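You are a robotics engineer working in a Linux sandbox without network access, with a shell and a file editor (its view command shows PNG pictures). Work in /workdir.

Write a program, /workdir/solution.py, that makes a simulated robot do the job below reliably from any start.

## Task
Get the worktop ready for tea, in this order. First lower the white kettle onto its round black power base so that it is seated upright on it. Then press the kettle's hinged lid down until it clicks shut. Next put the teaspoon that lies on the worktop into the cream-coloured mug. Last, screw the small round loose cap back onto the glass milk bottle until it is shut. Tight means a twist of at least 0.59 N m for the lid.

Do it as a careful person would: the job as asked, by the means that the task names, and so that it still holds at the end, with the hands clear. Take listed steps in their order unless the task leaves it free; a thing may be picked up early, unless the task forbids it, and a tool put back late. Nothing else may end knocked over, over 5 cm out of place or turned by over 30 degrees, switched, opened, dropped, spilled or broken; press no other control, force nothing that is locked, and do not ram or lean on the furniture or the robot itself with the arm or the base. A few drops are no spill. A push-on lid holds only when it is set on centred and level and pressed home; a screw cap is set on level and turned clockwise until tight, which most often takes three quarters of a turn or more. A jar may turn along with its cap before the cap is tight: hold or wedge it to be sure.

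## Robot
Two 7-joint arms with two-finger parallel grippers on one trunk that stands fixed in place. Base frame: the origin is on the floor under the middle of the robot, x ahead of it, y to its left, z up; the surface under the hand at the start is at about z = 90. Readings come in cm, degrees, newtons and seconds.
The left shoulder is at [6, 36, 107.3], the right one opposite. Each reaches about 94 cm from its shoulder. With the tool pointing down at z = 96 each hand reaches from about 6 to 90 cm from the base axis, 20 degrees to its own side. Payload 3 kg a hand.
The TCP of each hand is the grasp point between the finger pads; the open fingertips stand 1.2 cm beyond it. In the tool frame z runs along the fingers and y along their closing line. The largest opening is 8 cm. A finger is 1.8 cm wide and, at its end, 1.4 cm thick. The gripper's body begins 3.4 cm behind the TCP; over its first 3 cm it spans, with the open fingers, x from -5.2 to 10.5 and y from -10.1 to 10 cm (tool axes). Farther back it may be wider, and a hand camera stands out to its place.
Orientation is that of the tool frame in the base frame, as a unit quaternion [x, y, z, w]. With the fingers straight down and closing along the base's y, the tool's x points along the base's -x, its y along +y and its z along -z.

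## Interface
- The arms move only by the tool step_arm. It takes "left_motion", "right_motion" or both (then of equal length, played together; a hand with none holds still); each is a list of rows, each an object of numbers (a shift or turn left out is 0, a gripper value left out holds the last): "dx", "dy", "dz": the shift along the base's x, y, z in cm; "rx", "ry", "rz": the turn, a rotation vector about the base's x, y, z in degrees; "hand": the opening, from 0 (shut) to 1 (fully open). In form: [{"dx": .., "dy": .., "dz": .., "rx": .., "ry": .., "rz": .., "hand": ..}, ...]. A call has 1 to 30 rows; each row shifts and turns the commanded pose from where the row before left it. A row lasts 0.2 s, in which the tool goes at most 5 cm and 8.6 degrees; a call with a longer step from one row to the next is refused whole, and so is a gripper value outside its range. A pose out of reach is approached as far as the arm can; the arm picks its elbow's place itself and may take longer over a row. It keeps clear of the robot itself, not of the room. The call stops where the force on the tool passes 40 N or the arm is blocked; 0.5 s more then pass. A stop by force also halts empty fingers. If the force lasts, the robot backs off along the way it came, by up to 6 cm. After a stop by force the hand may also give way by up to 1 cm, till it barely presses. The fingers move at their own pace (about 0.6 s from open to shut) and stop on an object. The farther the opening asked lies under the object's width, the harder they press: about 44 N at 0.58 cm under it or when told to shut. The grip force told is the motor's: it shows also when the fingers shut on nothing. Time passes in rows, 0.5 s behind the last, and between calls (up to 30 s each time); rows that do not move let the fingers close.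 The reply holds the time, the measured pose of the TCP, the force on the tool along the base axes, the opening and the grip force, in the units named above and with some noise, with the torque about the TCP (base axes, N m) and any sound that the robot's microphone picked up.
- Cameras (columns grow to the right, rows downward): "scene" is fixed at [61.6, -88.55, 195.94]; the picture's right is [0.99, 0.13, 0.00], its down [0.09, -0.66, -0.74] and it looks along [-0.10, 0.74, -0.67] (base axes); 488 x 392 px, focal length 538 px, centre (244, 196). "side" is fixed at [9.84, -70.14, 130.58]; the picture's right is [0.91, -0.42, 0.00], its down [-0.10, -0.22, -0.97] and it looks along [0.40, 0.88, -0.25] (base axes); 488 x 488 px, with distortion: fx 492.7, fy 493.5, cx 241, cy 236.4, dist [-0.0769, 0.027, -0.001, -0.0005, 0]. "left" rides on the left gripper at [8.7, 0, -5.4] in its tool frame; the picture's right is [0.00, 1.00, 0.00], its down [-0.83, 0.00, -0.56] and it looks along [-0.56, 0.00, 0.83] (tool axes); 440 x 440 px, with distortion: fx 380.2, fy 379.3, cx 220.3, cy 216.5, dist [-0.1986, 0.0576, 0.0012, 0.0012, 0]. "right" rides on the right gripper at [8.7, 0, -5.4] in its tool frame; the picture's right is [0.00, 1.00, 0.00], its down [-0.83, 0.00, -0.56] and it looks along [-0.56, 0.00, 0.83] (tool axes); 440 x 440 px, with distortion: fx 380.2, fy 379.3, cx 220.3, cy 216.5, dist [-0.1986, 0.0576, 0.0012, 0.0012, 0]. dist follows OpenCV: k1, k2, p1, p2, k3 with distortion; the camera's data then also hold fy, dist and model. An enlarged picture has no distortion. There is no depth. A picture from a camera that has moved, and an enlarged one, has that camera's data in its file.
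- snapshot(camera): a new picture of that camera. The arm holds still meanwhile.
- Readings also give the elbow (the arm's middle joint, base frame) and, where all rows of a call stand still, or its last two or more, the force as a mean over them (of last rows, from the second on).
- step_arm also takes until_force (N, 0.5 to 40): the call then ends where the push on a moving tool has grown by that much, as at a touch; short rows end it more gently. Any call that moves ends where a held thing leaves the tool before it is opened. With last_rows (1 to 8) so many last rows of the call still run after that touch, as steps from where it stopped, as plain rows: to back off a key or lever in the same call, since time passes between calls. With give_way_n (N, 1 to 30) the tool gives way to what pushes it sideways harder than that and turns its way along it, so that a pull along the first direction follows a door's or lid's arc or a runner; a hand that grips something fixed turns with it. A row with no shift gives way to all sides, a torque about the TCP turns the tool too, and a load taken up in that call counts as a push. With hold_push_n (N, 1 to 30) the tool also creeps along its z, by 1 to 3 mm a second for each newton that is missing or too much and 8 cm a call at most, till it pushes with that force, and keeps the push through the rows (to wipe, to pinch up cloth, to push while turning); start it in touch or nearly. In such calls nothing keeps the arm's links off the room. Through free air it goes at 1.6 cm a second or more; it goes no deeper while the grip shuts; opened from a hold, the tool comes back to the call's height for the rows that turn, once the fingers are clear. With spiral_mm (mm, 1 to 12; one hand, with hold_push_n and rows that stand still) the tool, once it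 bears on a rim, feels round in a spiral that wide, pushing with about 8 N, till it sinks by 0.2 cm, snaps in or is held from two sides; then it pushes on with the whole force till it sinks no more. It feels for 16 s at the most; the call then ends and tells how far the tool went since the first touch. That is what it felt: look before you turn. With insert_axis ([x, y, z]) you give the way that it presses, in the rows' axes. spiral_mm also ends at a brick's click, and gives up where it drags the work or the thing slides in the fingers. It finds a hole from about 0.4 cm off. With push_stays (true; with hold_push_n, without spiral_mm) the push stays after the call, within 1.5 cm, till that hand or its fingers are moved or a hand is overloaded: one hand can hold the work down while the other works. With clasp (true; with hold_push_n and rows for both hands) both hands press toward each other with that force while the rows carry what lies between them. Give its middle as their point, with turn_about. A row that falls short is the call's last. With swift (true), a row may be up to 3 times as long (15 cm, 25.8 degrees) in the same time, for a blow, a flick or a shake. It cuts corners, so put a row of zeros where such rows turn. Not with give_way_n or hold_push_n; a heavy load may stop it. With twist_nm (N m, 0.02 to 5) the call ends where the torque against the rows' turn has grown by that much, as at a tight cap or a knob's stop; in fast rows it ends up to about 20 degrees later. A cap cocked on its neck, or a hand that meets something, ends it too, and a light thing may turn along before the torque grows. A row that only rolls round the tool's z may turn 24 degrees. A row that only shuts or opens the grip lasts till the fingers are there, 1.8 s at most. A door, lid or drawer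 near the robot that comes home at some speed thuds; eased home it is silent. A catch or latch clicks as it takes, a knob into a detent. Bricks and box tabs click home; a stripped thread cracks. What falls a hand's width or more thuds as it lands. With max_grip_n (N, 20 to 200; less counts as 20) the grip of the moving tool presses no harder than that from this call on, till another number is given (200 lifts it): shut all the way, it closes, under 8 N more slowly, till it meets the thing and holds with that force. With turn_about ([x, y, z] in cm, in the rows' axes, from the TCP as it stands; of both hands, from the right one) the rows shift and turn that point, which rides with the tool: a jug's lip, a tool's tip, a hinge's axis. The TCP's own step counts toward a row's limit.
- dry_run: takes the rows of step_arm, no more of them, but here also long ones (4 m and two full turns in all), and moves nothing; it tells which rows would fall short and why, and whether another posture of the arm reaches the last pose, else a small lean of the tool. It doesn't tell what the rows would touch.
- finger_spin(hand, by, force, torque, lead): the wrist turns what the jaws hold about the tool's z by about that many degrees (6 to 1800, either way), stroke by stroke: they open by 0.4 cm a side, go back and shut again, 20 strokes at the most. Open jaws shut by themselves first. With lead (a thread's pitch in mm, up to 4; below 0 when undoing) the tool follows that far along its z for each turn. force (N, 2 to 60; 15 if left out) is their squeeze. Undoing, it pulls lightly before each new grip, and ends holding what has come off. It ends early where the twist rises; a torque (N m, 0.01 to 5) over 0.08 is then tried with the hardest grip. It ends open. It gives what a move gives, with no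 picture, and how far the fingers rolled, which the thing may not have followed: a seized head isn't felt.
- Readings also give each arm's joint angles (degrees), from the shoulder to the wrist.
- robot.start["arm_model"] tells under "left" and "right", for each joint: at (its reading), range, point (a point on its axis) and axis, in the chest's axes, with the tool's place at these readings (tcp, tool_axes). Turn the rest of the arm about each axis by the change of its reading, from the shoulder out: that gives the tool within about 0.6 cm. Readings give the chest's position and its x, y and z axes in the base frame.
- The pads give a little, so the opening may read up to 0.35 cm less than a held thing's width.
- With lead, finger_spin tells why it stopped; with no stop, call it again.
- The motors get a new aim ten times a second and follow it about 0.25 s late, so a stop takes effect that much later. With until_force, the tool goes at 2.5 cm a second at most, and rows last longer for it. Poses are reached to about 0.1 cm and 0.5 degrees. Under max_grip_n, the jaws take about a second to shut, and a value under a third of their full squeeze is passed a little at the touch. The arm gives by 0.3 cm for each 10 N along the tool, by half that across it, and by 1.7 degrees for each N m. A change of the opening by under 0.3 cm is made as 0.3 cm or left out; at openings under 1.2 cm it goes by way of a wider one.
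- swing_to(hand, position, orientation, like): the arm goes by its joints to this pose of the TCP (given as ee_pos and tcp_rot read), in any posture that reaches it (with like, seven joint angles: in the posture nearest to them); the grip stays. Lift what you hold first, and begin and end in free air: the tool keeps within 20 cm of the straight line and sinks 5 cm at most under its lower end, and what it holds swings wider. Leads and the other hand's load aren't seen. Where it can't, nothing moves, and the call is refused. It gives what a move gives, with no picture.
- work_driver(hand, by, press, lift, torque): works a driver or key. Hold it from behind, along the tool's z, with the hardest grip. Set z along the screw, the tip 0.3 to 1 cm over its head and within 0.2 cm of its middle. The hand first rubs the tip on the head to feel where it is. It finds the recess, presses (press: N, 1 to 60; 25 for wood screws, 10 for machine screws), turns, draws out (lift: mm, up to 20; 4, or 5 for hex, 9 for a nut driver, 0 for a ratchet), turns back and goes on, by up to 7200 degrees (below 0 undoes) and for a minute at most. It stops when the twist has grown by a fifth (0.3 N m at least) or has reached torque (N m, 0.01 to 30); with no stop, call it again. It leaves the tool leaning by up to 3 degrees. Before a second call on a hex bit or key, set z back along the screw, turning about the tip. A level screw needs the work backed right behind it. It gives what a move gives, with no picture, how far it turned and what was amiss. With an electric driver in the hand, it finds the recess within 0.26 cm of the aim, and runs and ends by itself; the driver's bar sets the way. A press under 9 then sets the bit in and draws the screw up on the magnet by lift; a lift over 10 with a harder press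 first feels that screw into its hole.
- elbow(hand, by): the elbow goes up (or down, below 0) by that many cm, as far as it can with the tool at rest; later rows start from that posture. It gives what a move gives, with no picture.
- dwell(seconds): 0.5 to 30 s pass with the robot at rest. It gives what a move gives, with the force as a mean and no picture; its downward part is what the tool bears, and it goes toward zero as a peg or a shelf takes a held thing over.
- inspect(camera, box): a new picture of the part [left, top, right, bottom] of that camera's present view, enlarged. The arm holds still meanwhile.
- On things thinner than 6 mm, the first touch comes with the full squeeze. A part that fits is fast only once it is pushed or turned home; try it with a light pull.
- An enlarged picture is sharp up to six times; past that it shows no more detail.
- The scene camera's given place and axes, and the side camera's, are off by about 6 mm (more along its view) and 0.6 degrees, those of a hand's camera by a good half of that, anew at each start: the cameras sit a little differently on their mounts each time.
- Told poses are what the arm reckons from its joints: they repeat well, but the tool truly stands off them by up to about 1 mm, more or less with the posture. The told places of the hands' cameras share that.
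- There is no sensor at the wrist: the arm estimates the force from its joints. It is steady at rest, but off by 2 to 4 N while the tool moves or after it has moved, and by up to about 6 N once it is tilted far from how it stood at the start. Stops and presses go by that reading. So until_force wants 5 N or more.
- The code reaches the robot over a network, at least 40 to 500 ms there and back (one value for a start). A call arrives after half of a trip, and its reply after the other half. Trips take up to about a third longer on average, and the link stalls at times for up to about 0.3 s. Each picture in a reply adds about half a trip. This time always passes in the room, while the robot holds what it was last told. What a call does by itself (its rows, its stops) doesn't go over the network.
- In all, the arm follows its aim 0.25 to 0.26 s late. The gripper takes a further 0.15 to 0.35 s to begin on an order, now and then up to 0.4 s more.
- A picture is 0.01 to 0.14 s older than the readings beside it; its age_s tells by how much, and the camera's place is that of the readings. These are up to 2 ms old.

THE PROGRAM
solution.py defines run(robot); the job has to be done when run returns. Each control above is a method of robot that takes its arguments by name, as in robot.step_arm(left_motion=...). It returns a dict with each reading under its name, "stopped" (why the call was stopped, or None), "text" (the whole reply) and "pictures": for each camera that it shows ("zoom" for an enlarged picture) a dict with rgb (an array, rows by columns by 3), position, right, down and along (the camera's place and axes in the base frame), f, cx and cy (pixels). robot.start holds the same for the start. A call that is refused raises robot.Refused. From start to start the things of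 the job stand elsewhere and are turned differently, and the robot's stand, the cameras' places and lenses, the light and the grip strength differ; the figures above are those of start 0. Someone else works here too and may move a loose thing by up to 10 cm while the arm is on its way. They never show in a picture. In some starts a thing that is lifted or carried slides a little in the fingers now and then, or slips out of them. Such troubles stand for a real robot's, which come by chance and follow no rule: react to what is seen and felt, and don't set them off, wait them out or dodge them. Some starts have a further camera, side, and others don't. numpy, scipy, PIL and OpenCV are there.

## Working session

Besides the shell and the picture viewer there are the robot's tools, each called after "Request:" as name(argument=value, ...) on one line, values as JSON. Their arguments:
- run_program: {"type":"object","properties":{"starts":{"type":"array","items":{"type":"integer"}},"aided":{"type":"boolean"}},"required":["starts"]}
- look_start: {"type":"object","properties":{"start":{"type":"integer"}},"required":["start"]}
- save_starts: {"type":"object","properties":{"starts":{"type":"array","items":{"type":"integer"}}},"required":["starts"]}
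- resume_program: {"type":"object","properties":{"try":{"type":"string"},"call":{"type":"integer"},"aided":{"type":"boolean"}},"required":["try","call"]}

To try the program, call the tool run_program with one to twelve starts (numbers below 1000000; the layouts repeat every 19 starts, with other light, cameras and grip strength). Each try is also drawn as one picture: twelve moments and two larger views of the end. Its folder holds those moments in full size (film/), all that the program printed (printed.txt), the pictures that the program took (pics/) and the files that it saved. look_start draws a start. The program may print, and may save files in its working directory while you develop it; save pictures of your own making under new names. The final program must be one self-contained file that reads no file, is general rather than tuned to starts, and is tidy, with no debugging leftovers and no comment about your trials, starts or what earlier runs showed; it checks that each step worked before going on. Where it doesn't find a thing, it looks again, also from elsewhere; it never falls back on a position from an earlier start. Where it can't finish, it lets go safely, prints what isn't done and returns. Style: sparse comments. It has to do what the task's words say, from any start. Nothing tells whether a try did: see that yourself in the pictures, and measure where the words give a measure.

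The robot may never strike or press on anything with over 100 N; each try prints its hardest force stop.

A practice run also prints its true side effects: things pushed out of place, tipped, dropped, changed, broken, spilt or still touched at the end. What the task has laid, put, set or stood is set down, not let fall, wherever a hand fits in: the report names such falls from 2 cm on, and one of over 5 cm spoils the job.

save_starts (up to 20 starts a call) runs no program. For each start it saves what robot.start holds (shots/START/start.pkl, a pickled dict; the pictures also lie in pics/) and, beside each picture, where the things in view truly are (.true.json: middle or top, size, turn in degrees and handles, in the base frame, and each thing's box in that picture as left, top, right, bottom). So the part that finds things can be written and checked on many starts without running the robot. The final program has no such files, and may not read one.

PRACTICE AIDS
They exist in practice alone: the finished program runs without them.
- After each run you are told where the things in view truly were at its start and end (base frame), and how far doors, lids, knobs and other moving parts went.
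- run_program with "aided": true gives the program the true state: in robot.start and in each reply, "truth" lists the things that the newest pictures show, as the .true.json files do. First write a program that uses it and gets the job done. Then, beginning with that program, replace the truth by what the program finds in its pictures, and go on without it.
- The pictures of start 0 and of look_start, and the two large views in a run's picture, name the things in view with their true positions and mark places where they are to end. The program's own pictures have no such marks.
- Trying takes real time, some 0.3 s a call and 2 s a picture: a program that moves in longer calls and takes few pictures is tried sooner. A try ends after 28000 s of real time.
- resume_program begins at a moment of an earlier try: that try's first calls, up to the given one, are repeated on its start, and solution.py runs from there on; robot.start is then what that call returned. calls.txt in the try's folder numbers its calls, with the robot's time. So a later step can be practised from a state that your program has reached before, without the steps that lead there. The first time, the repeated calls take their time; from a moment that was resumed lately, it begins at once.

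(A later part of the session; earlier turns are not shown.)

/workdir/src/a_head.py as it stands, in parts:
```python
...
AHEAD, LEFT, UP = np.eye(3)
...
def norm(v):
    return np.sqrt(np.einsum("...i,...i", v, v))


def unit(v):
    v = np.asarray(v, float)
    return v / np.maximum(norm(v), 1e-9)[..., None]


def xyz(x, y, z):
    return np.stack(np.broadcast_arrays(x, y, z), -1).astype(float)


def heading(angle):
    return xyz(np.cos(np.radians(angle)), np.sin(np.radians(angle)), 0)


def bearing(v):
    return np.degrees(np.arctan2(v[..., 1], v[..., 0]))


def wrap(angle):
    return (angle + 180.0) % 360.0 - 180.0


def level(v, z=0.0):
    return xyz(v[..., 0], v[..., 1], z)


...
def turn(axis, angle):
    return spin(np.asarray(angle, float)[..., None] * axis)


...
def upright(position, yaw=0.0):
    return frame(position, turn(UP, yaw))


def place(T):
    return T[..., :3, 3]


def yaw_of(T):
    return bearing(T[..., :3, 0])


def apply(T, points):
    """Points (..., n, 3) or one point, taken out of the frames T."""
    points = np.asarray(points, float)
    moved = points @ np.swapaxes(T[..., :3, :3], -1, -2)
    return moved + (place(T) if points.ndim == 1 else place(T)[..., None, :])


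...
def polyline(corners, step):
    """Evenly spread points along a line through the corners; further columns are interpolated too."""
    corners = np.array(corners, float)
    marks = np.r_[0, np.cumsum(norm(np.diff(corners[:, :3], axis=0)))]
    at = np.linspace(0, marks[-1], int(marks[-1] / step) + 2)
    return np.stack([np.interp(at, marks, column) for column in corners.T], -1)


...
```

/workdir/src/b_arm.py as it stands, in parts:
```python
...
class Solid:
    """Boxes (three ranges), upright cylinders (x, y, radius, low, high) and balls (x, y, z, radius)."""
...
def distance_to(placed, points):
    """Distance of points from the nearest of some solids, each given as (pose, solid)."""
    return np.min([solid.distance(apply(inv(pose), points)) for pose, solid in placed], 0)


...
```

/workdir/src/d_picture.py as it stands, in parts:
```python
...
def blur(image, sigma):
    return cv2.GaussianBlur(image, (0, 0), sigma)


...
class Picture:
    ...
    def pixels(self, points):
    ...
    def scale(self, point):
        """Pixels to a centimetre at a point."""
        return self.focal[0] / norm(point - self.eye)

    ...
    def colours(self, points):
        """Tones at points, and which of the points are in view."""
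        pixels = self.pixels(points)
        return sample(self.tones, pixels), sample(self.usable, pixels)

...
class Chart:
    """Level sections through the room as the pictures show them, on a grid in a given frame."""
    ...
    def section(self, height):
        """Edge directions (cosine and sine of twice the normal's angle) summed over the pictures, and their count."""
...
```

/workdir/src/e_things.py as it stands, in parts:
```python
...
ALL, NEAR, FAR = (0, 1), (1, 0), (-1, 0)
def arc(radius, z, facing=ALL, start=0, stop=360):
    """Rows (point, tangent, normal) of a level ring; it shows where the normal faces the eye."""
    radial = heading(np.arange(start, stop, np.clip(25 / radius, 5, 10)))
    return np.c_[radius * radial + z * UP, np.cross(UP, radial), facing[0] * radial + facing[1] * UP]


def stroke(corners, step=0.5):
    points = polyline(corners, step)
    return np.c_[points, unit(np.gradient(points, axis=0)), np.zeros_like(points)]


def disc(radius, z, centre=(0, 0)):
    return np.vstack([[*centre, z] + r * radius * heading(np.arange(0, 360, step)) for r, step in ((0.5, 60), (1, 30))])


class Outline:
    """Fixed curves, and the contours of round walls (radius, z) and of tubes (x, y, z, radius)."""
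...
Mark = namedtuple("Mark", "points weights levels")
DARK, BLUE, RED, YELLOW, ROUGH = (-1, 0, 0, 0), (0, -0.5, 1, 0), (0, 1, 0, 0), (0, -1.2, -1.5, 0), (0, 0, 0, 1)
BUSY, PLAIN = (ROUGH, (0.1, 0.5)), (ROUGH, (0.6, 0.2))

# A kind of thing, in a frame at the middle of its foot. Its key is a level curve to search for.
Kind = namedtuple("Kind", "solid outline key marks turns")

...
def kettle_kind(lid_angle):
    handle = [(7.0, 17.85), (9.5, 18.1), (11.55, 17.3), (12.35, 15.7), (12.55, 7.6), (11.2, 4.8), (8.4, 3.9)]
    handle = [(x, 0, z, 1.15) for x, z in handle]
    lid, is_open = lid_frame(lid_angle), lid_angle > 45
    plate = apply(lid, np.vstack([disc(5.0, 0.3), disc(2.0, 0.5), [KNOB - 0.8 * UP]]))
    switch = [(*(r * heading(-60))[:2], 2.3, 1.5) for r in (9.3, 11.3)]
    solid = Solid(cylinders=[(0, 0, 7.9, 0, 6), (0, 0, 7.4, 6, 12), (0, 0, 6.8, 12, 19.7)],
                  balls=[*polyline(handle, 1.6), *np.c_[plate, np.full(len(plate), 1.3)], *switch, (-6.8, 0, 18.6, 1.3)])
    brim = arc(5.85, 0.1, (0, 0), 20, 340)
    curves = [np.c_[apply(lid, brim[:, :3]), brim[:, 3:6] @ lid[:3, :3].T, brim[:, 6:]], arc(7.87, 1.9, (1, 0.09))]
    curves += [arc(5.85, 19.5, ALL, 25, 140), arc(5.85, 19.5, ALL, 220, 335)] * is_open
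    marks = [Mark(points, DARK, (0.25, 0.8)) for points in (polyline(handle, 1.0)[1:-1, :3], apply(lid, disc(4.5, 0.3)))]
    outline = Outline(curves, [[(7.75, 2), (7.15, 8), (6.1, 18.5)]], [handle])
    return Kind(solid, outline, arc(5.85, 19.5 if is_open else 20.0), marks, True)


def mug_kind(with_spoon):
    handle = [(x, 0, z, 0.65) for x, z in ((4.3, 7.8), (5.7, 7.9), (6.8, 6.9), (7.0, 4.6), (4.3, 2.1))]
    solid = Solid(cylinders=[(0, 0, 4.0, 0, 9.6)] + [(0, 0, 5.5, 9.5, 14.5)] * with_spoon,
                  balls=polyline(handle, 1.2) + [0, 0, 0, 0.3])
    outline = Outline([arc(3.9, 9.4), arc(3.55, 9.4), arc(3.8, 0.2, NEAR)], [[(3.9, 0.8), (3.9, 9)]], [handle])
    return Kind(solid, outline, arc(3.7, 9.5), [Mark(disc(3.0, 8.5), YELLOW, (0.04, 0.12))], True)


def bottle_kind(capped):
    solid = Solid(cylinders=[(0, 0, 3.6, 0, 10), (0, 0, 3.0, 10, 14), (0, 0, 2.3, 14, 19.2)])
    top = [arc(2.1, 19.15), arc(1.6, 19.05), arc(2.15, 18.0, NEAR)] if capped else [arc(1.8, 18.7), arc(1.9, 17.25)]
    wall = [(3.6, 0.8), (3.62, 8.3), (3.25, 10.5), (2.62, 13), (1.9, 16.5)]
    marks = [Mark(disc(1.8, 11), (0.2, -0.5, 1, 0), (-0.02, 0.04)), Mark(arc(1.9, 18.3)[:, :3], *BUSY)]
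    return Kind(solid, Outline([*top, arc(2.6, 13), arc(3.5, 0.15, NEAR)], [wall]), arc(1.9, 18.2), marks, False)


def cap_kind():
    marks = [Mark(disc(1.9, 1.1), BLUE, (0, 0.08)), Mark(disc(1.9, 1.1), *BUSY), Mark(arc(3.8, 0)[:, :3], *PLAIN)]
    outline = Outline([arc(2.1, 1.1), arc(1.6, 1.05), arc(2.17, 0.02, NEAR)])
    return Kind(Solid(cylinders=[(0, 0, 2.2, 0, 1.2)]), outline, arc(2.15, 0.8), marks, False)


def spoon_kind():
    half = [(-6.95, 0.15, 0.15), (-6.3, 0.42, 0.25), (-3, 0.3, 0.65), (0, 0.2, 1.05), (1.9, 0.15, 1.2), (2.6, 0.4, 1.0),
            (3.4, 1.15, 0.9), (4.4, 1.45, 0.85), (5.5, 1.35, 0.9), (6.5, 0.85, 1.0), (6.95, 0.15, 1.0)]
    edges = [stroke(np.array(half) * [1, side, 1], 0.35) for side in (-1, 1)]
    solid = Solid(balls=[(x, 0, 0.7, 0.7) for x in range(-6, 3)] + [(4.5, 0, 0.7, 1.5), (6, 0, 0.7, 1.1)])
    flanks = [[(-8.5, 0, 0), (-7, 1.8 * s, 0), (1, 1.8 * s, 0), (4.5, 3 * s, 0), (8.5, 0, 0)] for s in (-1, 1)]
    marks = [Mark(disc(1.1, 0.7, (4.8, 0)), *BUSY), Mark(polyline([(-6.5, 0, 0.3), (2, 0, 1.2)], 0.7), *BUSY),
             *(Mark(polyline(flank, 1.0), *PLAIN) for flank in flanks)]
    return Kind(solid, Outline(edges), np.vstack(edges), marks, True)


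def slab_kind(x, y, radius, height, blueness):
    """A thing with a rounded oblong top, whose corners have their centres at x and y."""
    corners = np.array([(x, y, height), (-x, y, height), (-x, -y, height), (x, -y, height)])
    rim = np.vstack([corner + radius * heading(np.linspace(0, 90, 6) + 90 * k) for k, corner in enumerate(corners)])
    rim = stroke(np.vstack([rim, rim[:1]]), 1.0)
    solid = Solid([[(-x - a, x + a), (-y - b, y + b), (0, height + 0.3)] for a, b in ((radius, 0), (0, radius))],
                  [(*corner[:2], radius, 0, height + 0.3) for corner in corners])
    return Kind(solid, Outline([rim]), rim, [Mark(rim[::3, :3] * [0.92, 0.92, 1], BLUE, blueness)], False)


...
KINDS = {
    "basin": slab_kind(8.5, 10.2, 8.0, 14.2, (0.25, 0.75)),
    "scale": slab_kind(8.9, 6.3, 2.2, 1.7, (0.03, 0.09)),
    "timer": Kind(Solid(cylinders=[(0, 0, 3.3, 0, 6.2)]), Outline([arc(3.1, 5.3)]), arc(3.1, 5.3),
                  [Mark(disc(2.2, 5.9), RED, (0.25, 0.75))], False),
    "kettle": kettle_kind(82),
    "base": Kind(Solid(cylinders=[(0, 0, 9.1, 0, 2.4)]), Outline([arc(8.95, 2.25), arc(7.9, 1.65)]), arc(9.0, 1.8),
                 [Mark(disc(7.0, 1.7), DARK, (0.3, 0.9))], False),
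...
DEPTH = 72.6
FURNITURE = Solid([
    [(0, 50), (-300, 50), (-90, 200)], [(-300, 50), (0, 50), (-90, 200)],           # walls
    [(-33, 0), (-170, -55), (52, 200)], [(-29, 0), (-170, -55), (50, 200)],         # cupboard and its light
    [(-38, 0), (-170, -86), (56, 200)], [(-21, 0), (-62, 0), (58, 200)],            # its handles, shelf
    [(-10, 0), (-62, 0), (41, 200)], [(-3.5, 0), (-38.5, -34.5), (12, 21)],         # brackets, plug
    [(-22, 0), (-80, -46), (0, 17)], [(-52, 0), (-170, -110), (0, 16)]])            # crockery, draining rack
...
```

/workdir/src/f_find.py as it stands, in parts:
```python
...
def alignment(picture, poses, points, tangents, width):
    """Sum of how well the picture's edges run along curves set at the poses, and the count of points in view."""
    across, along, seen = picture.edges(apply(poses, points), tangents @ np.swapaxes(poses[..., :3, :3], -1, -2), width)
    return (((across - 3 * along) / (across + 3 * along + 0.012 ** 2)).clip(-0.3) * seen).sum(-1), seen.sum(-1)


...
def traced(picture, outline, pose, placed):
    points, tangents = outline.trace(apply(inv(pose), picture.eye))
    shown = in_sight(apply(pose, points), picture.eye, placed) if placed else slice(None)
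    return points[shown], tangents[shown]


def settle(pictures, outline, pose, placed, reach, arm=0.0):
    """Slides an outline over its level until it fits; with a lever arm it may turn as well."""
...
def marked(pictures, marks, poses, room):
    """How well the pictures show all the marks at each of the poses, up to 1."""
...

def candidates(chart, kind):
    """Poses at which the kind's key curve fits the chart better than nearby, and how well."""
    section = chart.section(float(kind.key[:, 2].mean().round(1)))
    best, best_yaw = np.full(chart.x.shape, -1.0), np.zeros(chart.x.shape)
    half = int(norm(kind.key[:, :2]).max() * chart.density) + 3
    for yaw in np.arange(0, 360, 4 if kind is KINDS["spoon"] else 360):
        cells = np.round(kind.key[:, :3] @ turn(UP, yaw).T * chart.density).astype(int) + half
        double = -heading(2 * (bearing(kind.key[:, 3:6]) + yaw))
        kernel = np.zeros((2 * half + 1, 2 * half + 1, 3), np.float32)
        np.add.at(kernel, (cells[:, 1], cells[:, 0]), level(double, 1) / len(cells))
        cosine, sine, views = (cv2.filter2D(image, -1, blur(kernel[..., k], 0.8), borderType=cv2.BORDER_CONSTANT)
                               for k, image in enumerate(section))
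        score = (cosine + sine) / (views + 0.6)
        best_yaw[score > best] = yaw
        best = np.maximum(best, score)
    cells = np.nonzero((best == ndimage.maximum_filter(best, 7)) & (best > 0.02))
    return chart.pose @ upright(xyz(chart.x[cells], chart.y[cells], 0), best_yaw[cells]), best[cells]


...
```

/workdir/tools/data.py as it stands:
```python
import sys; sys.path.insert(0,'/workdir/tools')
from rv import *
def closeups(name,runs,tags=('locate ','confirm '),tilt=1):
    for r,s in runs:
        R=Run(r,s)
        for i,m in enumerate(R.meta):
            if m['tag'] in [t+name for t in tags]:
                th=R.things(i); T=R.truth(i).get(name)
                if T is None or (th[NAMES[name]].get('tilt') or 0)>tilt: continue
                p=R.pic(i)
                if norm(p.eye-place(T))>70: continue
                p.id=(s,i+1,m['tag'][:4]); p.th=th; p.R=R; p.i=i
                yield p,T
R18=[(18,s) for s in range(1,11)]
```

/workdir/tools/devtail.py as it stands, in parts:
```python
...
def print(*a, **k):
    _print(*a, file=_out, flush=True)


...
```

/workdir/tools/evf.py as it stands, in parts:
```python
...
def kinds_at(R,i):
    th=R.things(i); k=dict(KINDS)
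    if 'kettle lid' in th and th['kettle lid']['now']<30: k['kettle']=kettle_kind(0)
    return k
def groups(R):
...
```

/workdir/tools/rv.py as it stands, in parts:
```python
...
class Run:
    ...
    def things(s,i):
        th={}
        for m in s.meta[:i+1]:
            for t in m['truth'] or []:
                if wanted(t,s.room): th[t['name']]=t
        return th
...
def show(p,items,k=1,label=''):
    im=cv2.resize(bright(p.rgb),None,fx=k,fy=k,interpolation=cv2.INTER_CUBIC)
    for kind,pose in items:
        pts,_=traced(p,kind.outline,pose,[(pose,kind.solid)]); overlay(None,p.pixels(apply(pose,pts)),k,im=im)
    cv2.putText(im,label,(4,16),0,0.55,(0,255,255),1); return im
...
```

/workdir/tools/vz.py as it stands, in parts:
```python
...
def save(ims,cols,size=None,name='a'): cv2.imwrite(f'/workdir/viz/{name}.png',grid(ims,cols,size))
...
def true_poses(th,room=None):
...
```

View /workdir/viz/a.png

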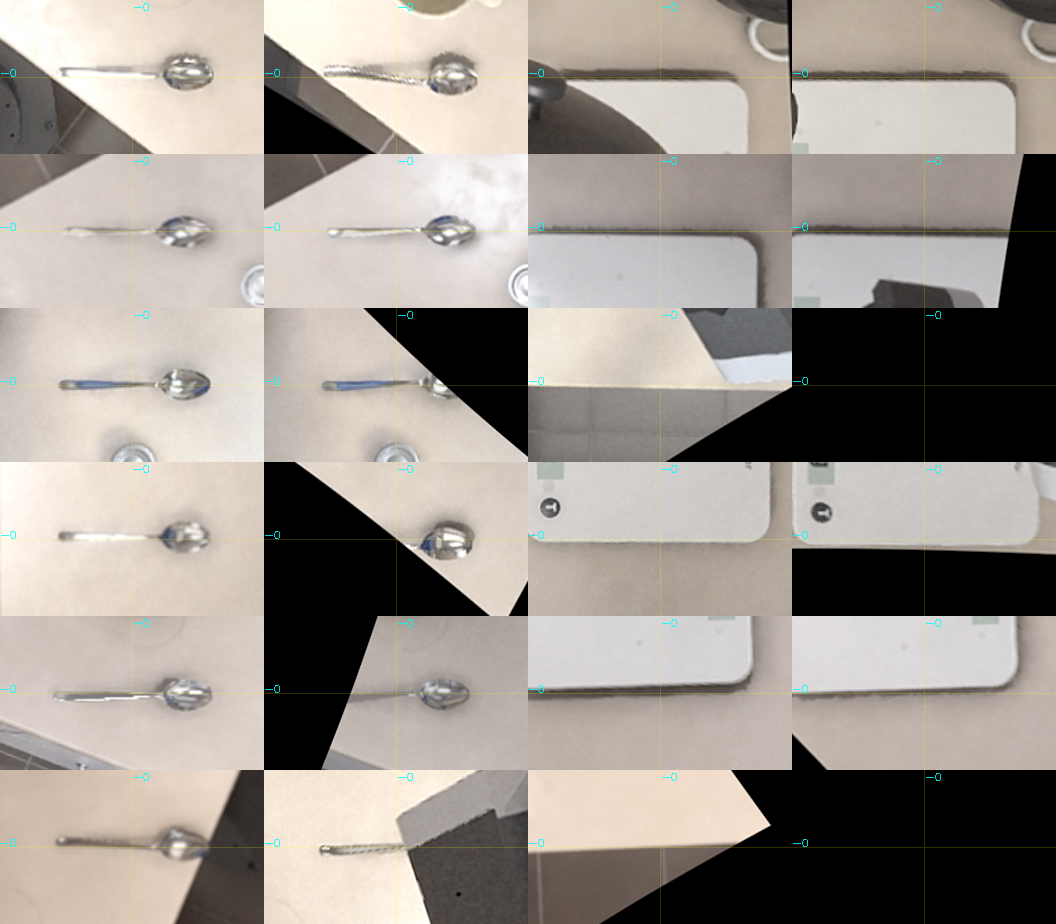

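```bash
cd /workdir; python3 - <<'E'
import re
p='src/e_things.py'; s=open(p).read()
s=s.replace('''# A kind of thing, in a frame at the middle of its foot. Its key is a level curve to search for.
Kind = namedtuple("Kind", "solid outline key marks turns")''','''# A kind of thing, in a frame at the middle of its foot. Its keys are level curves to search for.
Kind = namedtuple("Kind", "solid outline keys marks turns")''')
s=s.replace("arc(5.85, 19.5 if is_open else 20.0), marks, True)","[arc(5.85, 19.5 if is_open else 20.0)], marks, True)")
s=s.replace('''    return Kind(solid, outline, arc(3.7, 9.5), [Mark(disc(3.0, 8.5), YELLOW, (0.04, 0.12))], True)''','''    return Kind(solid, outline, [arc(3.7, 9.5)], [Mark(disc(3.0, 8.5), YELLOW, (0.04, 0.12))], True)''')
s=s.replace("arc(1.9, 18.2), marks, False)","[arc(1.9, 18.2)], marks, False)").replace("outline, arc(2.15, 0.8), marks","outline, [arc(2.15, 0.8)], marks")
s=s.replace('''    edges = [stroke(np.array(half) * [1, side, 1], 0.35) for side in (-1, 1)]
''','''    edges = np.vstack([stroke(np.array(half) * [1, side, 1], 0.35) for side in (-1, 1)])
''').replace("Outline(edges), np.vstack(edges), marks, True)","Outline([edges]), [edges[edges[:, 0] < 2.4], edges[edges[:, 0] > 2.4]], marks, True)")
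s=s.replace("Outline([rim]), rim, [Mark","Outline([rim]), [rim], [Mark").replace("Outline([arc(3.1, 5.3)]), arc(3.1, 5.3),","Outline([arc(3.1, 5.3)]), [arc(3.1, 5.3)],").replace("arc(7.9, 1.65)]), arc(9.0, 1.8),","arc(7.9, 1.65)]), [arc(9.0, 1.8)],")
open(p,'w').write(s)
p='src/f_find.py'; s=open(p).read()
a=s.index('def candidates'); 
s=s[:a]+'''def response(chart, key, yaw):
    """How well the chart's edges follow a key curve that is turned by yaw, for each of its places."""
    half = int(norm(key[:, :2]).max() * chart.density) + 3
    cells = np.round(key[:, :3] @ turn(UP, yaw).T * chart.density).astype(int) + half
    kernel = np.zeros((2 * half + 1, 2 * half + 1, 3), np.float32)
    np.add.at(kernel, (cells[:, 1], cells[:, 0]), level(-heading(2 * (bearing(key[:, 3:6]) + yaw)), 1) / len(cells))
    cosine, sine, views = (cv2.filter2D(image, -1, blur(kernel[..., k], 0.8), borderType=cv2.BORDER_CONSTANT)
                           for k, image in enumerate(chart.section(float(key[:, 2].mean().round(1)))))
    return (cosine + sine) / (views + 0.6)


def candidates(chart, kind):
    """Poses at which all the kind's keys fit the chart better than nearby, and how well."""
    best, best_yaw = np.full(chart.x.shape, -1.0), np.zeros(chart.x.shape)
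    for yaw in np.arange(0, 360, 4 if len(kind.keys) > 1 else 360):
        score = np.min([response(chart, key, yaw) for key in kind.keys], 0)
        best_yaw[score > best] = yaw
        best = np.maximum(best, score)
    cells = np.nonzero((best == ndimage.maximum_filter(best, 7)) & (best > 0.03))
    return chart.pose @ upright(xyz(chart.x[cells], chart.y[cells], 0), best_yaw[cells]), best[cells]


def likeness(pictures, kind, pose, others):
    """How well the edges in the pictures follow the kind's outline at the pose, up to 1."""
    total, count = 0, 0
    for picture in pictures:
        edges = traced(picture, kind.outline, pose, others + [(pose, kind.solid)])
        agreement, seen = alignment(picture, pose, *edges, 0.08 * picture.scale(apply(pose, kind.keys[0][0, :3])))
        total, count = total + agreement, count + seen
    return total / (count + 12)


def best_turn(pictures, kind, pose, room):
    poses = pose @ upright((0, 0, 0), np.arange(0, 360, 8.0))
    pictures = [picture for picture in pictures if picture.colours(apply(pose, kind.keys[0][:, :3]))[1].any()]
    score = 60.0 * len(pictures) * marked(pictures, kind.marks, poses, room) + np.zeros(len(poses))
    for picture, (k, trial) in itertools.product(pictures, enumerate(poses)):
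        edges = traced(picture, kind.outline, trial, [(trial, kind.solid)])
        total, seen = alignment(picture, trial, *edges, 0.3 * picture.scale(place(pose)))
        score[k] += total - 0.25 * seen
    return poses[np.argmax(score)]


def fit(pictures, kind, pose, others, reach=0.8):
    return settle(pictures, kind.outline, pose, others + [(pose, kind.solid)], reach, 7.0 * kind.turns)


def find(chart, kind, room, others):
    """The likeliest pose of a kind of thing on the worktop, and how sure it is, up to 1."""
    pictures, (poses, scores) = chart.pictures, candidates(chart, kind)
    spots = place(inv(room) @ poses)
    free = (spots[:, 0] > -DEPTH) & (distance_to([(room, FURNITURE), *others], place(poses) + 0.6 * UP) > 0)
    poses, scores, found = poses[free], scores[free], [(None, 0.0)]
    if not len(poses):
        return found[0]
    free_turn = kind.turns and len(kind.keys) == 1
    trials = poses[:, None] @ upright((0, 0, 0), np.arange(0, 360, 15 if free_turn else 360))
    scores = scores * marked(pictures, kind.marks, trials, room).max(1)
    for k in np.argsort(-scores)[:4]:
        if scores[k] > 0.5 * scores.max():
            pose = fit(pictures, kind, best_turn(pictures, kind, poses[k], room) if free_turn else poses[k], others)
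            sure = likeness(pictures, kind, pose, others) * marked(pictures, kind.marks, pose, room)
            found.append((pose, sure * min(1, scores[k] / 0.12)))
            PRE.append(scores[k])
    return max(found, key=lambda pair: pair[1])
PRE=[]
'''
open(p,'w').write(s)
E
cat > /tmp/s1.py <<'E'
import sys; sys.path.insert(0,"/workdir/tools")
from evf import *
def go(s):
    R=Run(18,s); out=[]
    for tag,idx in groups(R):
        if tag not in('survey','locate spoon'): continue
        i=idx[-1]
        tp=true_poses(R.things(i),R.room); P=[R.pic(j) for j in idx]; K=kinds_at(R,i); k=K['spoon']
        if abs(tp['spoon'][2,3]-90)>0.8 or (R.things(i)['teaspoon'].get('tilt') or 0)>25: continue
        others=[(tp[o],K[o].solid) for o in tp if o!='spoon']
        ch=Chart(P,R.room,(-DEPTH-8,6),(-125,6),4) if tag=='survey' else Chart(P,upright(place(R.at(i)['spoon']),yaw_of(R.room)),(-22,22),(-22,22),5)
        poses,sc=candidates(ch,k); free=(place(inv(R.room)@poses)[:,0]>-DEPTH)&(distance_to([(R.room,FURNITURE),*others],place(poses)+.6*UP)>0); poses,sc=poses[free],sc[free]
        d=norm(level(place(poses)-place(tp['spoon']))); m=marked(P,k.marks,poses,R.room)
        j=np.argmin(d); f=np.argmax(sc*m*(d>4))
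        out.append('s%dp%d %s d%.1f y%.0f sc %.2f m %.2f | false sc %.2f m %.2f at %s'%(s,i+1,tag[:3],d[j],wrap(yaw_of(poses[j])-yaw_of(tp['spoon'])),sc[j],m[j],sc[f],m[f],place(inv(R.room)@poses[f])[:2].round()))
    return out
with mp.Pool(2) as pool:
    for o in pool.map(go,range(1,11),1): print('\n'.join(o))
E
time python3 /tmp/s1.py
```

```text
s1p7 sur d0.5 y2 sc 0.38 m 0.95 | false sc 0.30 m 0.67 at [-28. -33.]
s1p12 sur d1.0 y-2 sc 0.28 m 0.97 | false sc 0.27 m 0.70 at [-72. -72.]
s1p24 sur d0.5 y2 sc 0.34 m 0.85 | false sc 0.28 m 0.65 at [-22. -37.]
s1p26 loc d0.4 y2 sc 0.26 m 1.00 | false sc 0.21 m 0.67 at [-72. -74.]
s1p32 sur d0.5 y2 sc 0.30 m 1.00 | false sc 0.28 m 0.72 at [-22. -46.]
s1p34 loc d0.2 y2 sc 0.31 m 1.00 | false sc 0.20 m 0.67 at [-72. -91.]
s2p7 sur d0.3 y3 sc 0.43 m 0.91 | false sc 0.29 m 0.74 at [-27. -33.]
s2p19 sur d0.2 y-1 sc 0.38 m 0.96 | false sc 0.29 m 0.81 at [-22. -47.]
s2p21 loc d0.6 y-9 sc 0.37 m 0.52 | false sc 0.31 m 0.39 at [-73. -72.]
s3p7 sur d0.1 y-3 sc 0.46 m 0.49 | false sc 0.31 m 0.75 at [-23. -47.]
s3p19 sur d0.2 y1 sc 0.46 m 0.60 | false sc 0.27 m 0.80 at [-36. -33.]
s3p21 loc d0.2 y1 sc 0.37 m 0.95 | false sc 0.18 m 0.32 at [-55. -45.]
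s4p7 sur d0.9 y6 sc 0.41 m 0.63 | false sc 0.28 m 0.80 at [-72. -91.]
s4p17 sur d0.9 y10 sc 0.29 m 0.90 | false sc 0.26 m 0.83 at [ -71. -102.]
s4p19 loc d0.6 y6 sc 0.31 m 0.50 | false sc 0.22 m 0.61 at [-72. -72.]
s4p25 sur d0.8 y6 sc 0.40 m 0.67 | false sc 0.31 m 0.70 at [-23. -46.]
s4p27 loc d0.3 y2 sc 0.30 m 1.00 | false sc 0.27 m 0.73 at [-72. -64.]
s5p7 sur d0.8 y-2 sc 0.29 m 1.00 | false sc 0.25 m 0.93 at [-32. -32.]
s5p19 sur d0.9 y2 sc 0.27 m 0.91 | false sc 0.28 m 0.90 at [-72. -79.]
s5p21 loc d0.6 y2 sc 0.31 m 0.54 | false sc 0.20 m 0.67 at [-72. -82.]
s5p28 sur d0.3 y-4 sc 0.27 m 1.00 | false sc 0.30 m 0.85 at [-72. -66.]
s5p30 loc d0.2 y-0 sc 0.31 m 1.00 | false sc 0.25 m 0.51 at [-72. -80.]
s6p7 sur d0.4 y1 sc 0.45 m 0.84 | false sc 0.28 m 0.75 at [-72. -91.]
s6p19 sur d0.7 y9 sc 0.33 m 0.81 | false sc 0.24 m 0.88 at [ -72. -108.]
s6p21 loc d0.0 y1 sc 0.28 m 0.96 | false sc 0.26 m 0.61 at [-72. -64.]
s7p7 sur d0.5 y6 sc 0.39 m 0.55 | false sc 0.29 m 0.70 at [-23. -37.]
s7p17 sur d0.6 y-170 sc 0.33 m 0.90 | false sc 0.26 m 0.81 at [-38. -50.]
s7p19 loc d0.4 y-2 sc 0.34 m 1.00 | false sc 0.08 m 0.30 at [-57. -77.]
s8p7 sur d0.2 y-3 sc 0.28 m 0.90 | false sc 0.24 m 0.91 at [-36. -33.]
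s8p19 sur d0.5 y-3 sc 0.40 m 0.82 | false sc 0.28 m 0.77 at [-23. -38.]
s8p21 loc d0.4 y-3 sc 0.30 m 1.00 | false sc 0.20 m 0.61 at [-72. -64.]
s9p7 sur d0.3 y1 sc 0.42 m 0.94 | false sc 0.30 m 0.79 at [-30. -33.]
s9p17 sur d0.5 y-3 sc 0.45 m 0.83 | false sc 0.29 m 0.96 at [-36. -33.]
s9p19 loc d0.6 y5 sc 0.39 m 0.92 | false sc 0.22 m 0.64 at [-72. -68.]
s10p7 sur d0.4 y8 sc 0.39 m 0.67 | false sc 0.29 m 0.63 at [-23. -46.]
s10p17 sur d0.3 y4 sc 0.34 m 0.85 | false sc 0.31 m 0.57 at [-72. -37.]
s10p19 loc d0.2 y4 sc 0.38 m 1.00 | false sc 0.30 m 0.48 at [-57. -59.]
real	1m5.569s
user	1m59.234s
sys	0m0.769s
```

```bash
cd /workdir; python3 - <<'E'
p='src/e_things.py'; s=open(p).read()
a=s.index('def spoon_kind'); b=s.index('def slab_kind')
s=s[:a]+'''def spoon_kind():
    half = np.array([(-6.95, 0.15, 0.15), (-6.3, 0.42, 0.25), (-3, 0.3, 0.65), (0, 0.2, 1.05), (1.9, 0.15, 1.2)])
    handle = np.vstack([stroke(half * [1, side, 1], 0.45) for side in (-1, 1)])
    normals, radii = heading(np.arange(5, 360, 10)), np.array([2.15, 1.45, 0])
    bowl = np.c_[[4.8, 0, 0.9] + radii * unit(radii * normals), np.cross(UP, normals), 0 * normals]
    solid = Solid(balls=[(x, 0, 0.7, 0.7) for x in range(-6, 3)] + [(4.5, 0, 0.7, 1.5), (6, 0, 0.7, 1.1)])
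    flanks = [[(-8.5, 0, 0), (-7, 1.8 * s, 0), (1, 1.8 * s, 0), (4.5, 3 * s, 0), (8.5, 0, 0)] for s in (-1, 1)]
    marks = [Mark(disc(1.1, 0.7, (4.8, 0)), *BUSY), Mark(handle[:, :3] * [1, 0, 1], *BUSY),
             Mark(np.vstack([polyline(flank, 1.0) for flank in flanks]), *PLAIN)]
    return Kind(solid, Outline([handle, bowl]), [handle, bowl], marks, True)


'''+s[b:]
open(p,'w').write(s)
E
time python3 /tmp/s1.py
```

```text
s1p7 sur d1.1 y6 sc 0.31 m 0.94 | false sc 0.19 m 0.57 at [-46. -52.]
s1p12 sur d0.8 y-6 sc 0.21 m 0.33 | false sc 0.26 m 0.57 at [-46. -52.]
s1p24 sur d0.1 y2 sc 0.32 m 0.93 | false sc 0.19 m 0.66 at [-10.  -2.]
s1p26 loc d0.4 y-2 sc 0.21 m 1.00 | false sc 0.18 m 0.57 at [-72. -75.]
s1p32 sur d0.4 y2 sc 0.27 m 1.00 | false sc 0.23 m 0.58 at [-46. -52.]
s1p34 loc d0.4 y2 sc 0.29 m 1.00 | false sc 0.15 m 0.67 at [-72. -72.]
s2p7 sur d0.2 y-5 sc 0.38 m 0.90 | false sc 0.30 m 0.59 at [-58. -70.]
s2p19 sur d0.2 y-5 sc 0.37 m 0.97 | false sc 0.26 m 0.59 at [-58. -70.]
s2p21 loc d0.4 y-5 sc 0.30 m 1.00 | false sc 0.20 m 0.56 at [-71. -49.]
s3p7 sur d0.1 y-3 sc 0.41 m 0.71 | false sc 0.31 m 0.60 at [-16. -31.]
s3p19 sur d0.4 y1 sc 0.46 m 0.80 | false sc 0.29 m 0.61 at [-16. -33.]
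s3p21 loc d0.2 y1 sc 0.35 m 1.00 | false sc 0.21 m 0.60 at [-72. -54.]
s4p7 sur d0.9 y6 sc 0.43 m 0.78 | false sc 0.36 m 0.54 at [-71. -72.]
s4p17 sur d0.7 y-6 sc 0.36 m 0.56 | false sc 0.28 m 0.62 at [-71. -71.]
s4p19 loc d0.6 y-6 sc 0.32 m 0.57 | false sc 0.32 m 0.47 at [-71. -72.]
s4p25 sur d0.6 y2 sc 0.34 m 0.93 | false sc 0.26 m 0.68 at [-71. -79.]
s4p27 loc d0.3 y-2 sc 0.28 m 1.00 | false sc 0.22 m 0.50 at [-71. -70.]
s5p7 sur d0.9 y-6 sc 0.30 m 1.00 | false sc 0.30 m 0.52 at [ -1. -12.]
s5p19 sur d0.2 y2 sc 0.27 m 1.00 | false sc 0.30 m 0.61 at [ -7. -18.]
s5p21 loc d0.6 y2 sc 0.30 m 0.83 | false sc 0.14 m 0.62 at [-73. -70.]
s5p28 sur d0.9 y-4 sc 0.28 m 1.00 | false sc 0.26 m 0.51 at [ -7. -18.]
s5p30 loc d0.4 y4 sc 0.29 m 0.94 | false sc 0.23 m 0.41 at [-72. -86.]
s6p7 sur d0.4 y1 sc 0.41 m 0.92 | false sc 0.30 m 0.68 at [-72. -73.]
s6p19 sur d0.6 y5 sc 0.33 m 1.00 | false sc 0.30 m 0.56 at [-71. -74.]
s6p21 loc d0.0 y1 sc 0.31 m 1.00 | false sc 0.23 m 0.63 at [-72. -74.]
s7p7 sur d0.7 y6 sc 0.42 m 0.87 | false sc 0.20 m 0.61 at [-67. -30.]
s7p17 sur d0.2 y2 sc 0.38 m 0.95 | false sc 0.26 m 0.46 at [ -0. -11.]
s7p19 loc d0.8 y2 sc 0.37 m 1.00 | false sc 0.12 m 0.15 at [-57. -79.]
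s8p7 sur d0.2 y1 sc 0.29 m 0.95 | false sc 0.19 m 0.63 at [ -4. -85.]
s8p19 sur d0.7 y1 sc 0.41 m 0.90 | false sc 0.20 m 0.56 at [ -4. -38.]
s8p21 loc d0.0 y1 sc 0.31 m 1.00 | false sc 0.12 m 0.47 at [-70. -84.]
s9p7 sur d0.3 y1 sc 0.36 m 0.97 | false sc 0.16 m 0.76 at [-66.  -2.]
s9p17 sur d0.3 y1 sc 0.40 m 0.96 | false sc 0.27 m 0.58 at [ -3. -44.]
s9p19 loc d0.3 y1 sc 0.42 m 1.00 | false sc 0.20 m 0.53 at [-72. -42.]
s10p7 sur d0.4 y-4 sc 0.38 m 0.95 | false sc 0.25 m 0.65 at [-45. -51.]
s10p17 sur d0.8 y-4 sc 0.37 m 0.89 | false sc 0.26 m 0.63 at [-53. -69.]
s10p19 loc d0.4 y4 sc 0.40 m 0.65 | false sc 0.16 m 0.60 at [-57. -60.]
real	1m9.097s
user	2m5.760s
sys	0m0.782s
```

```bash
cd /workdir; time python3 tools/evf.py R18 spoon
```

```text
('spoon', 'loc') 13 score [0.34 0.42 0.51] err [0.09 0.26] yaw 2.6 false 0.10 0.21 (s6p21) low s3p21 1.3s 
('spoon', 'sur') 24 score [0.29 0.32 0.45] err [0.25 0.54] yaw 3.0 false 0.19 0.54 (s4p25) low s3p7 5.1s 
real	2m29.330s
user	4m34.470s
sys	0m0.905s
```

```bash
cd /workdir; cat > /tmp/s2.py <<'E'
import sys; sys.path.insert(0,"/workdir/tools")
from evf import *
ims=[]
for n,s,last,false in (('spoon',4,25,1),('base',8,8,1),('base',1,7,0),('base',4,7,0),('mug',8,20,0),('mug',7,28,0),('mug',10,18,0),('bottle',5,19,1)):
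    R=Run(18,s); tag,idx=[g for g in groups(R) if g[1][-1]==last-1][0]; i=idx[-1]
    tp=true_poses(R.things(i),R.room); P=[R.pic(j) for j in idx]; K=kinds_at(R,i); k=K[n]; order=list(KINDS)
    others=[(tp[o],K[o].solid) for o in tp if o!=n and (tag!='survey' or order.index(o)<order.index(n))]
    ch=Chart(P,R.room,(-DEPTH-8,6),(-125,6),4) if tag=='survey' else Chart(P,upright(place(R.at(i)[n]),yaw_of(R.room)),(-22,22),(-22,22),5)
    f,q=find(ch,k,R.room,others+[(tp[n],Solid(cylinders=[(0,0,5,-1,0.7)]))]*false); print(n,s,tag,place(inv(R.room)@f),q,place(f)-place(tp[n]),PRE[-1])
    best=sorted(P,key=lambda p:-p.colours(apply(f,k.keys[0][:,:3]))[1].mean())[:2]
    for p in best:
        im=show(p,[(k,f)],2); c=(p.pixels(place(f)+3*UP)*2).astype(int); w=int(p.scale(place(f))*2*13); im=cv2.copyMakeBorder(im,w,w,w,w,0)[c[1]:c[1]+2*w,c[0]:c[0]+2*w]
        im=cv2.resize(im,(280,280),interpolation=cv2.INTER_AREA); cv2.putText(im,'%s s%d'%(n,s),(4,16),0,0.55,(0,255,255),1); ims.append(im)
save(ims,5)
E
python3 /tmp/s2.py
```

```text
spoon 4 survey [-64.85 -72.25   0.  ] 0.5395813424759194 [-0.1   0.26  0.4 ] 0.17446365530275046
base 8 locate base [-12.75 -15.78   0.3 ] 0.4882077689892456 [0.37 0.08 0.5 ] 0.433581680059433
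base 1 survey [-12.6  -13.03   0.  ] 0.48403877761080366 [-1.22 -0.09  0.  ] 0.5019533634185791
base 4 survey [-15.55 -21.08   0.  ] 0.49373078630208217 [-0.53 -0.93  0.  ] 0.6075834631919861
mug 8 locate mug [-68.47 -53.71   0.  ] 0.606842539448656 [0.27 0.1  0.  ] 0.502206197690114
mug 7 survey [-66.33 -58.35   0.  ] 0.5767220108113553 [-0.03  0.02  0.  ] 0.3990864600274773Traceback (most recent call last):
  File "/tmp/s2.py", line 13, in <module>
    im=cv2.resize(im,(280,280),interpolation=cv2.INTER_AREA); cv2.putText(im,'%s s%d'%(n,s),(4,16),0,0.55,(0,255,255),1); ims.append(im)
cv2.error: OpenCV(4.12.0) /io/opencv/modules/imgproc/src/resize.cpp:4208: error: (-215:Assertion failed) !ssize.empty() in function 'resize'
```

View /workdir/viz/a.png

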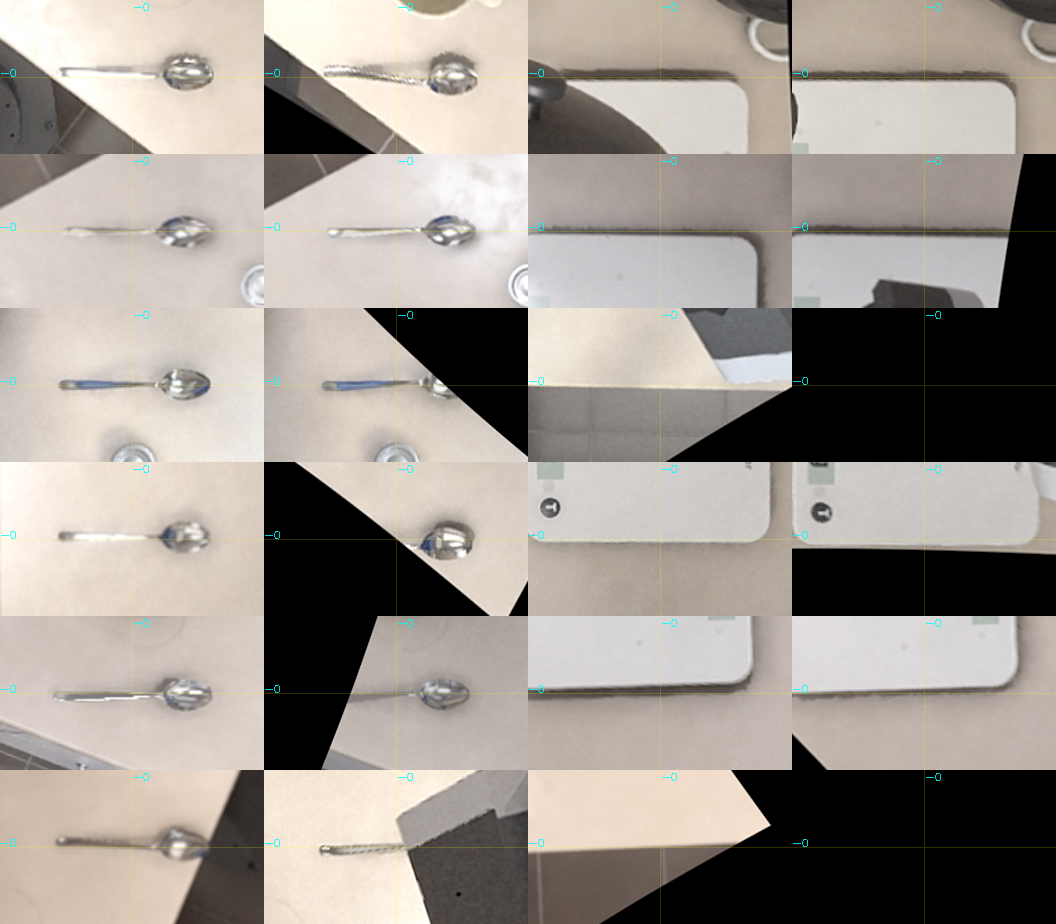

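```bash
cd /workdir; sed -i "s/(('spoon',4,25,1),('base',8,8,1),/(/; s/c=(p.pixels(place(f)+3\*UP)\*2).astype(int)/c=(p.pixels(place(f)+3*UP)*2).astype(int).clip(0,870)/" /tmp/s2.py; sed -i 's/(0,0,5,-1,0.7)/(0,0,5,-1,1.7)/' tools/evf.py; python3 /tmp/s2.py | tail -2
```

```text
mug 10 locate mug [-56.3  -49.62   0.  ] 0.6746141926014309 [ 0.01 -0.09  0.  ] 0.491801381111145
bottle 5 survey [-67.72 -94.55   0.  ] 0.20047357676637254 [  2.78 -49.21   0.  ] 0.11303438485374367
```

View /workdir/viz/a.png

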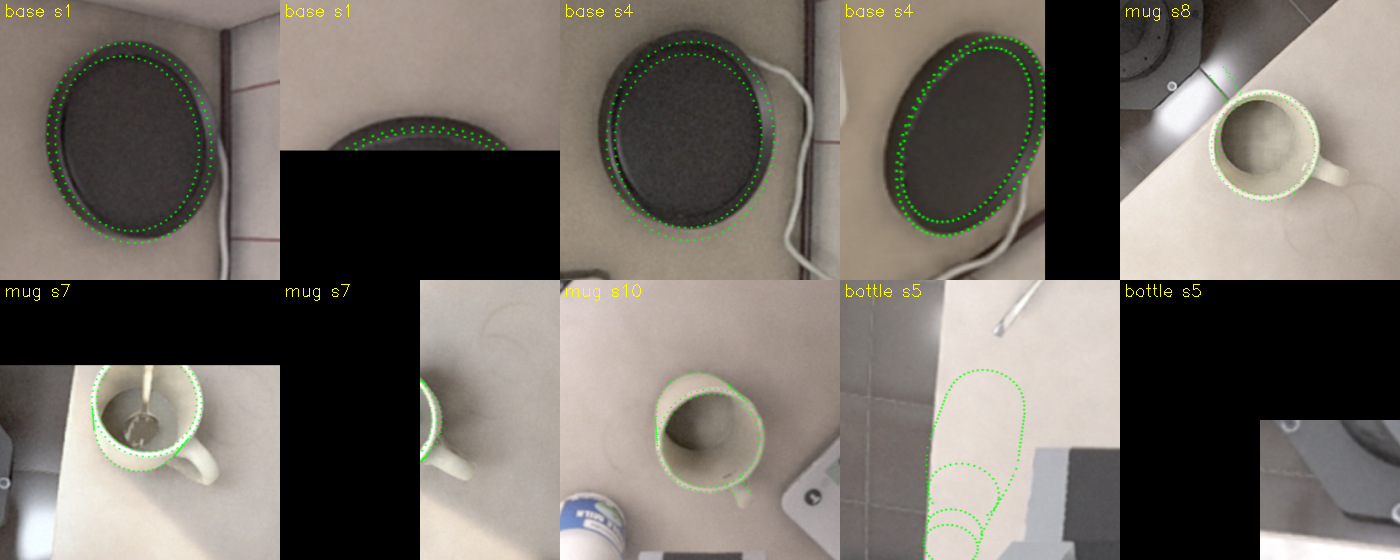

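```bash
cd /workdir; python3 - <<'E'
p='src/e_things.py'; s=open(p).read()
s=s.replace('''    return Kind(solid, outline, [arc(3.7, 9.5)], [Mark(disc(3.0, 8.5), YELLOW, (0.04, 0.12))], True)''','''    marks = [Mark(points, YELLOW, (0.04, 0.12)) for points in (disc(3.0, 8.5), polyline(handle, 0.5)[2:-3, :3])]
    return Kind(solid, outline, [arc(3.7, 9.5)], marks, True)''')
s=s.replace("Outline([arc(8.95, 2.25), arc(7.9, 1.65)])","Outline([arc(8.95, 2.25), arc(7.9, 1.65), arc(9.0, 0.1, NEAR)])")
open(p,'w').write(s)
E
time python3 tools/evf.py R18 mug,base
```

```text
('base', 'loc') 10 score [0.39 0.42 0.51] err [0.15 0.27] yaw 0.0 false 0.00 0.01 (s3p8) low s1p13 0.1s 
('base', 'sur') 14 score [0.37 0.45 0.57] err [0.31 0.49] yaw 0.0 false 0.04 0.31 (s6p7) low s4p25 0.3s s4p35:0.04/14.4/0
('mug', 'loc') 15 score [0.16 0.29 0.53] err [0.19 0.38] yaw 2.3 false 0.01 0.01 (s5p20) low s2p20 0.2s 
('mug', 'sur') 37 score [0.29 0.36 0.46] err [0.17 0.42] yaw 3.6 false 0.00 0.02 (s1p50) low s2p7 0.9s 
real	0m59.229s
user	1m48.817s
sys	0m1.691s
```

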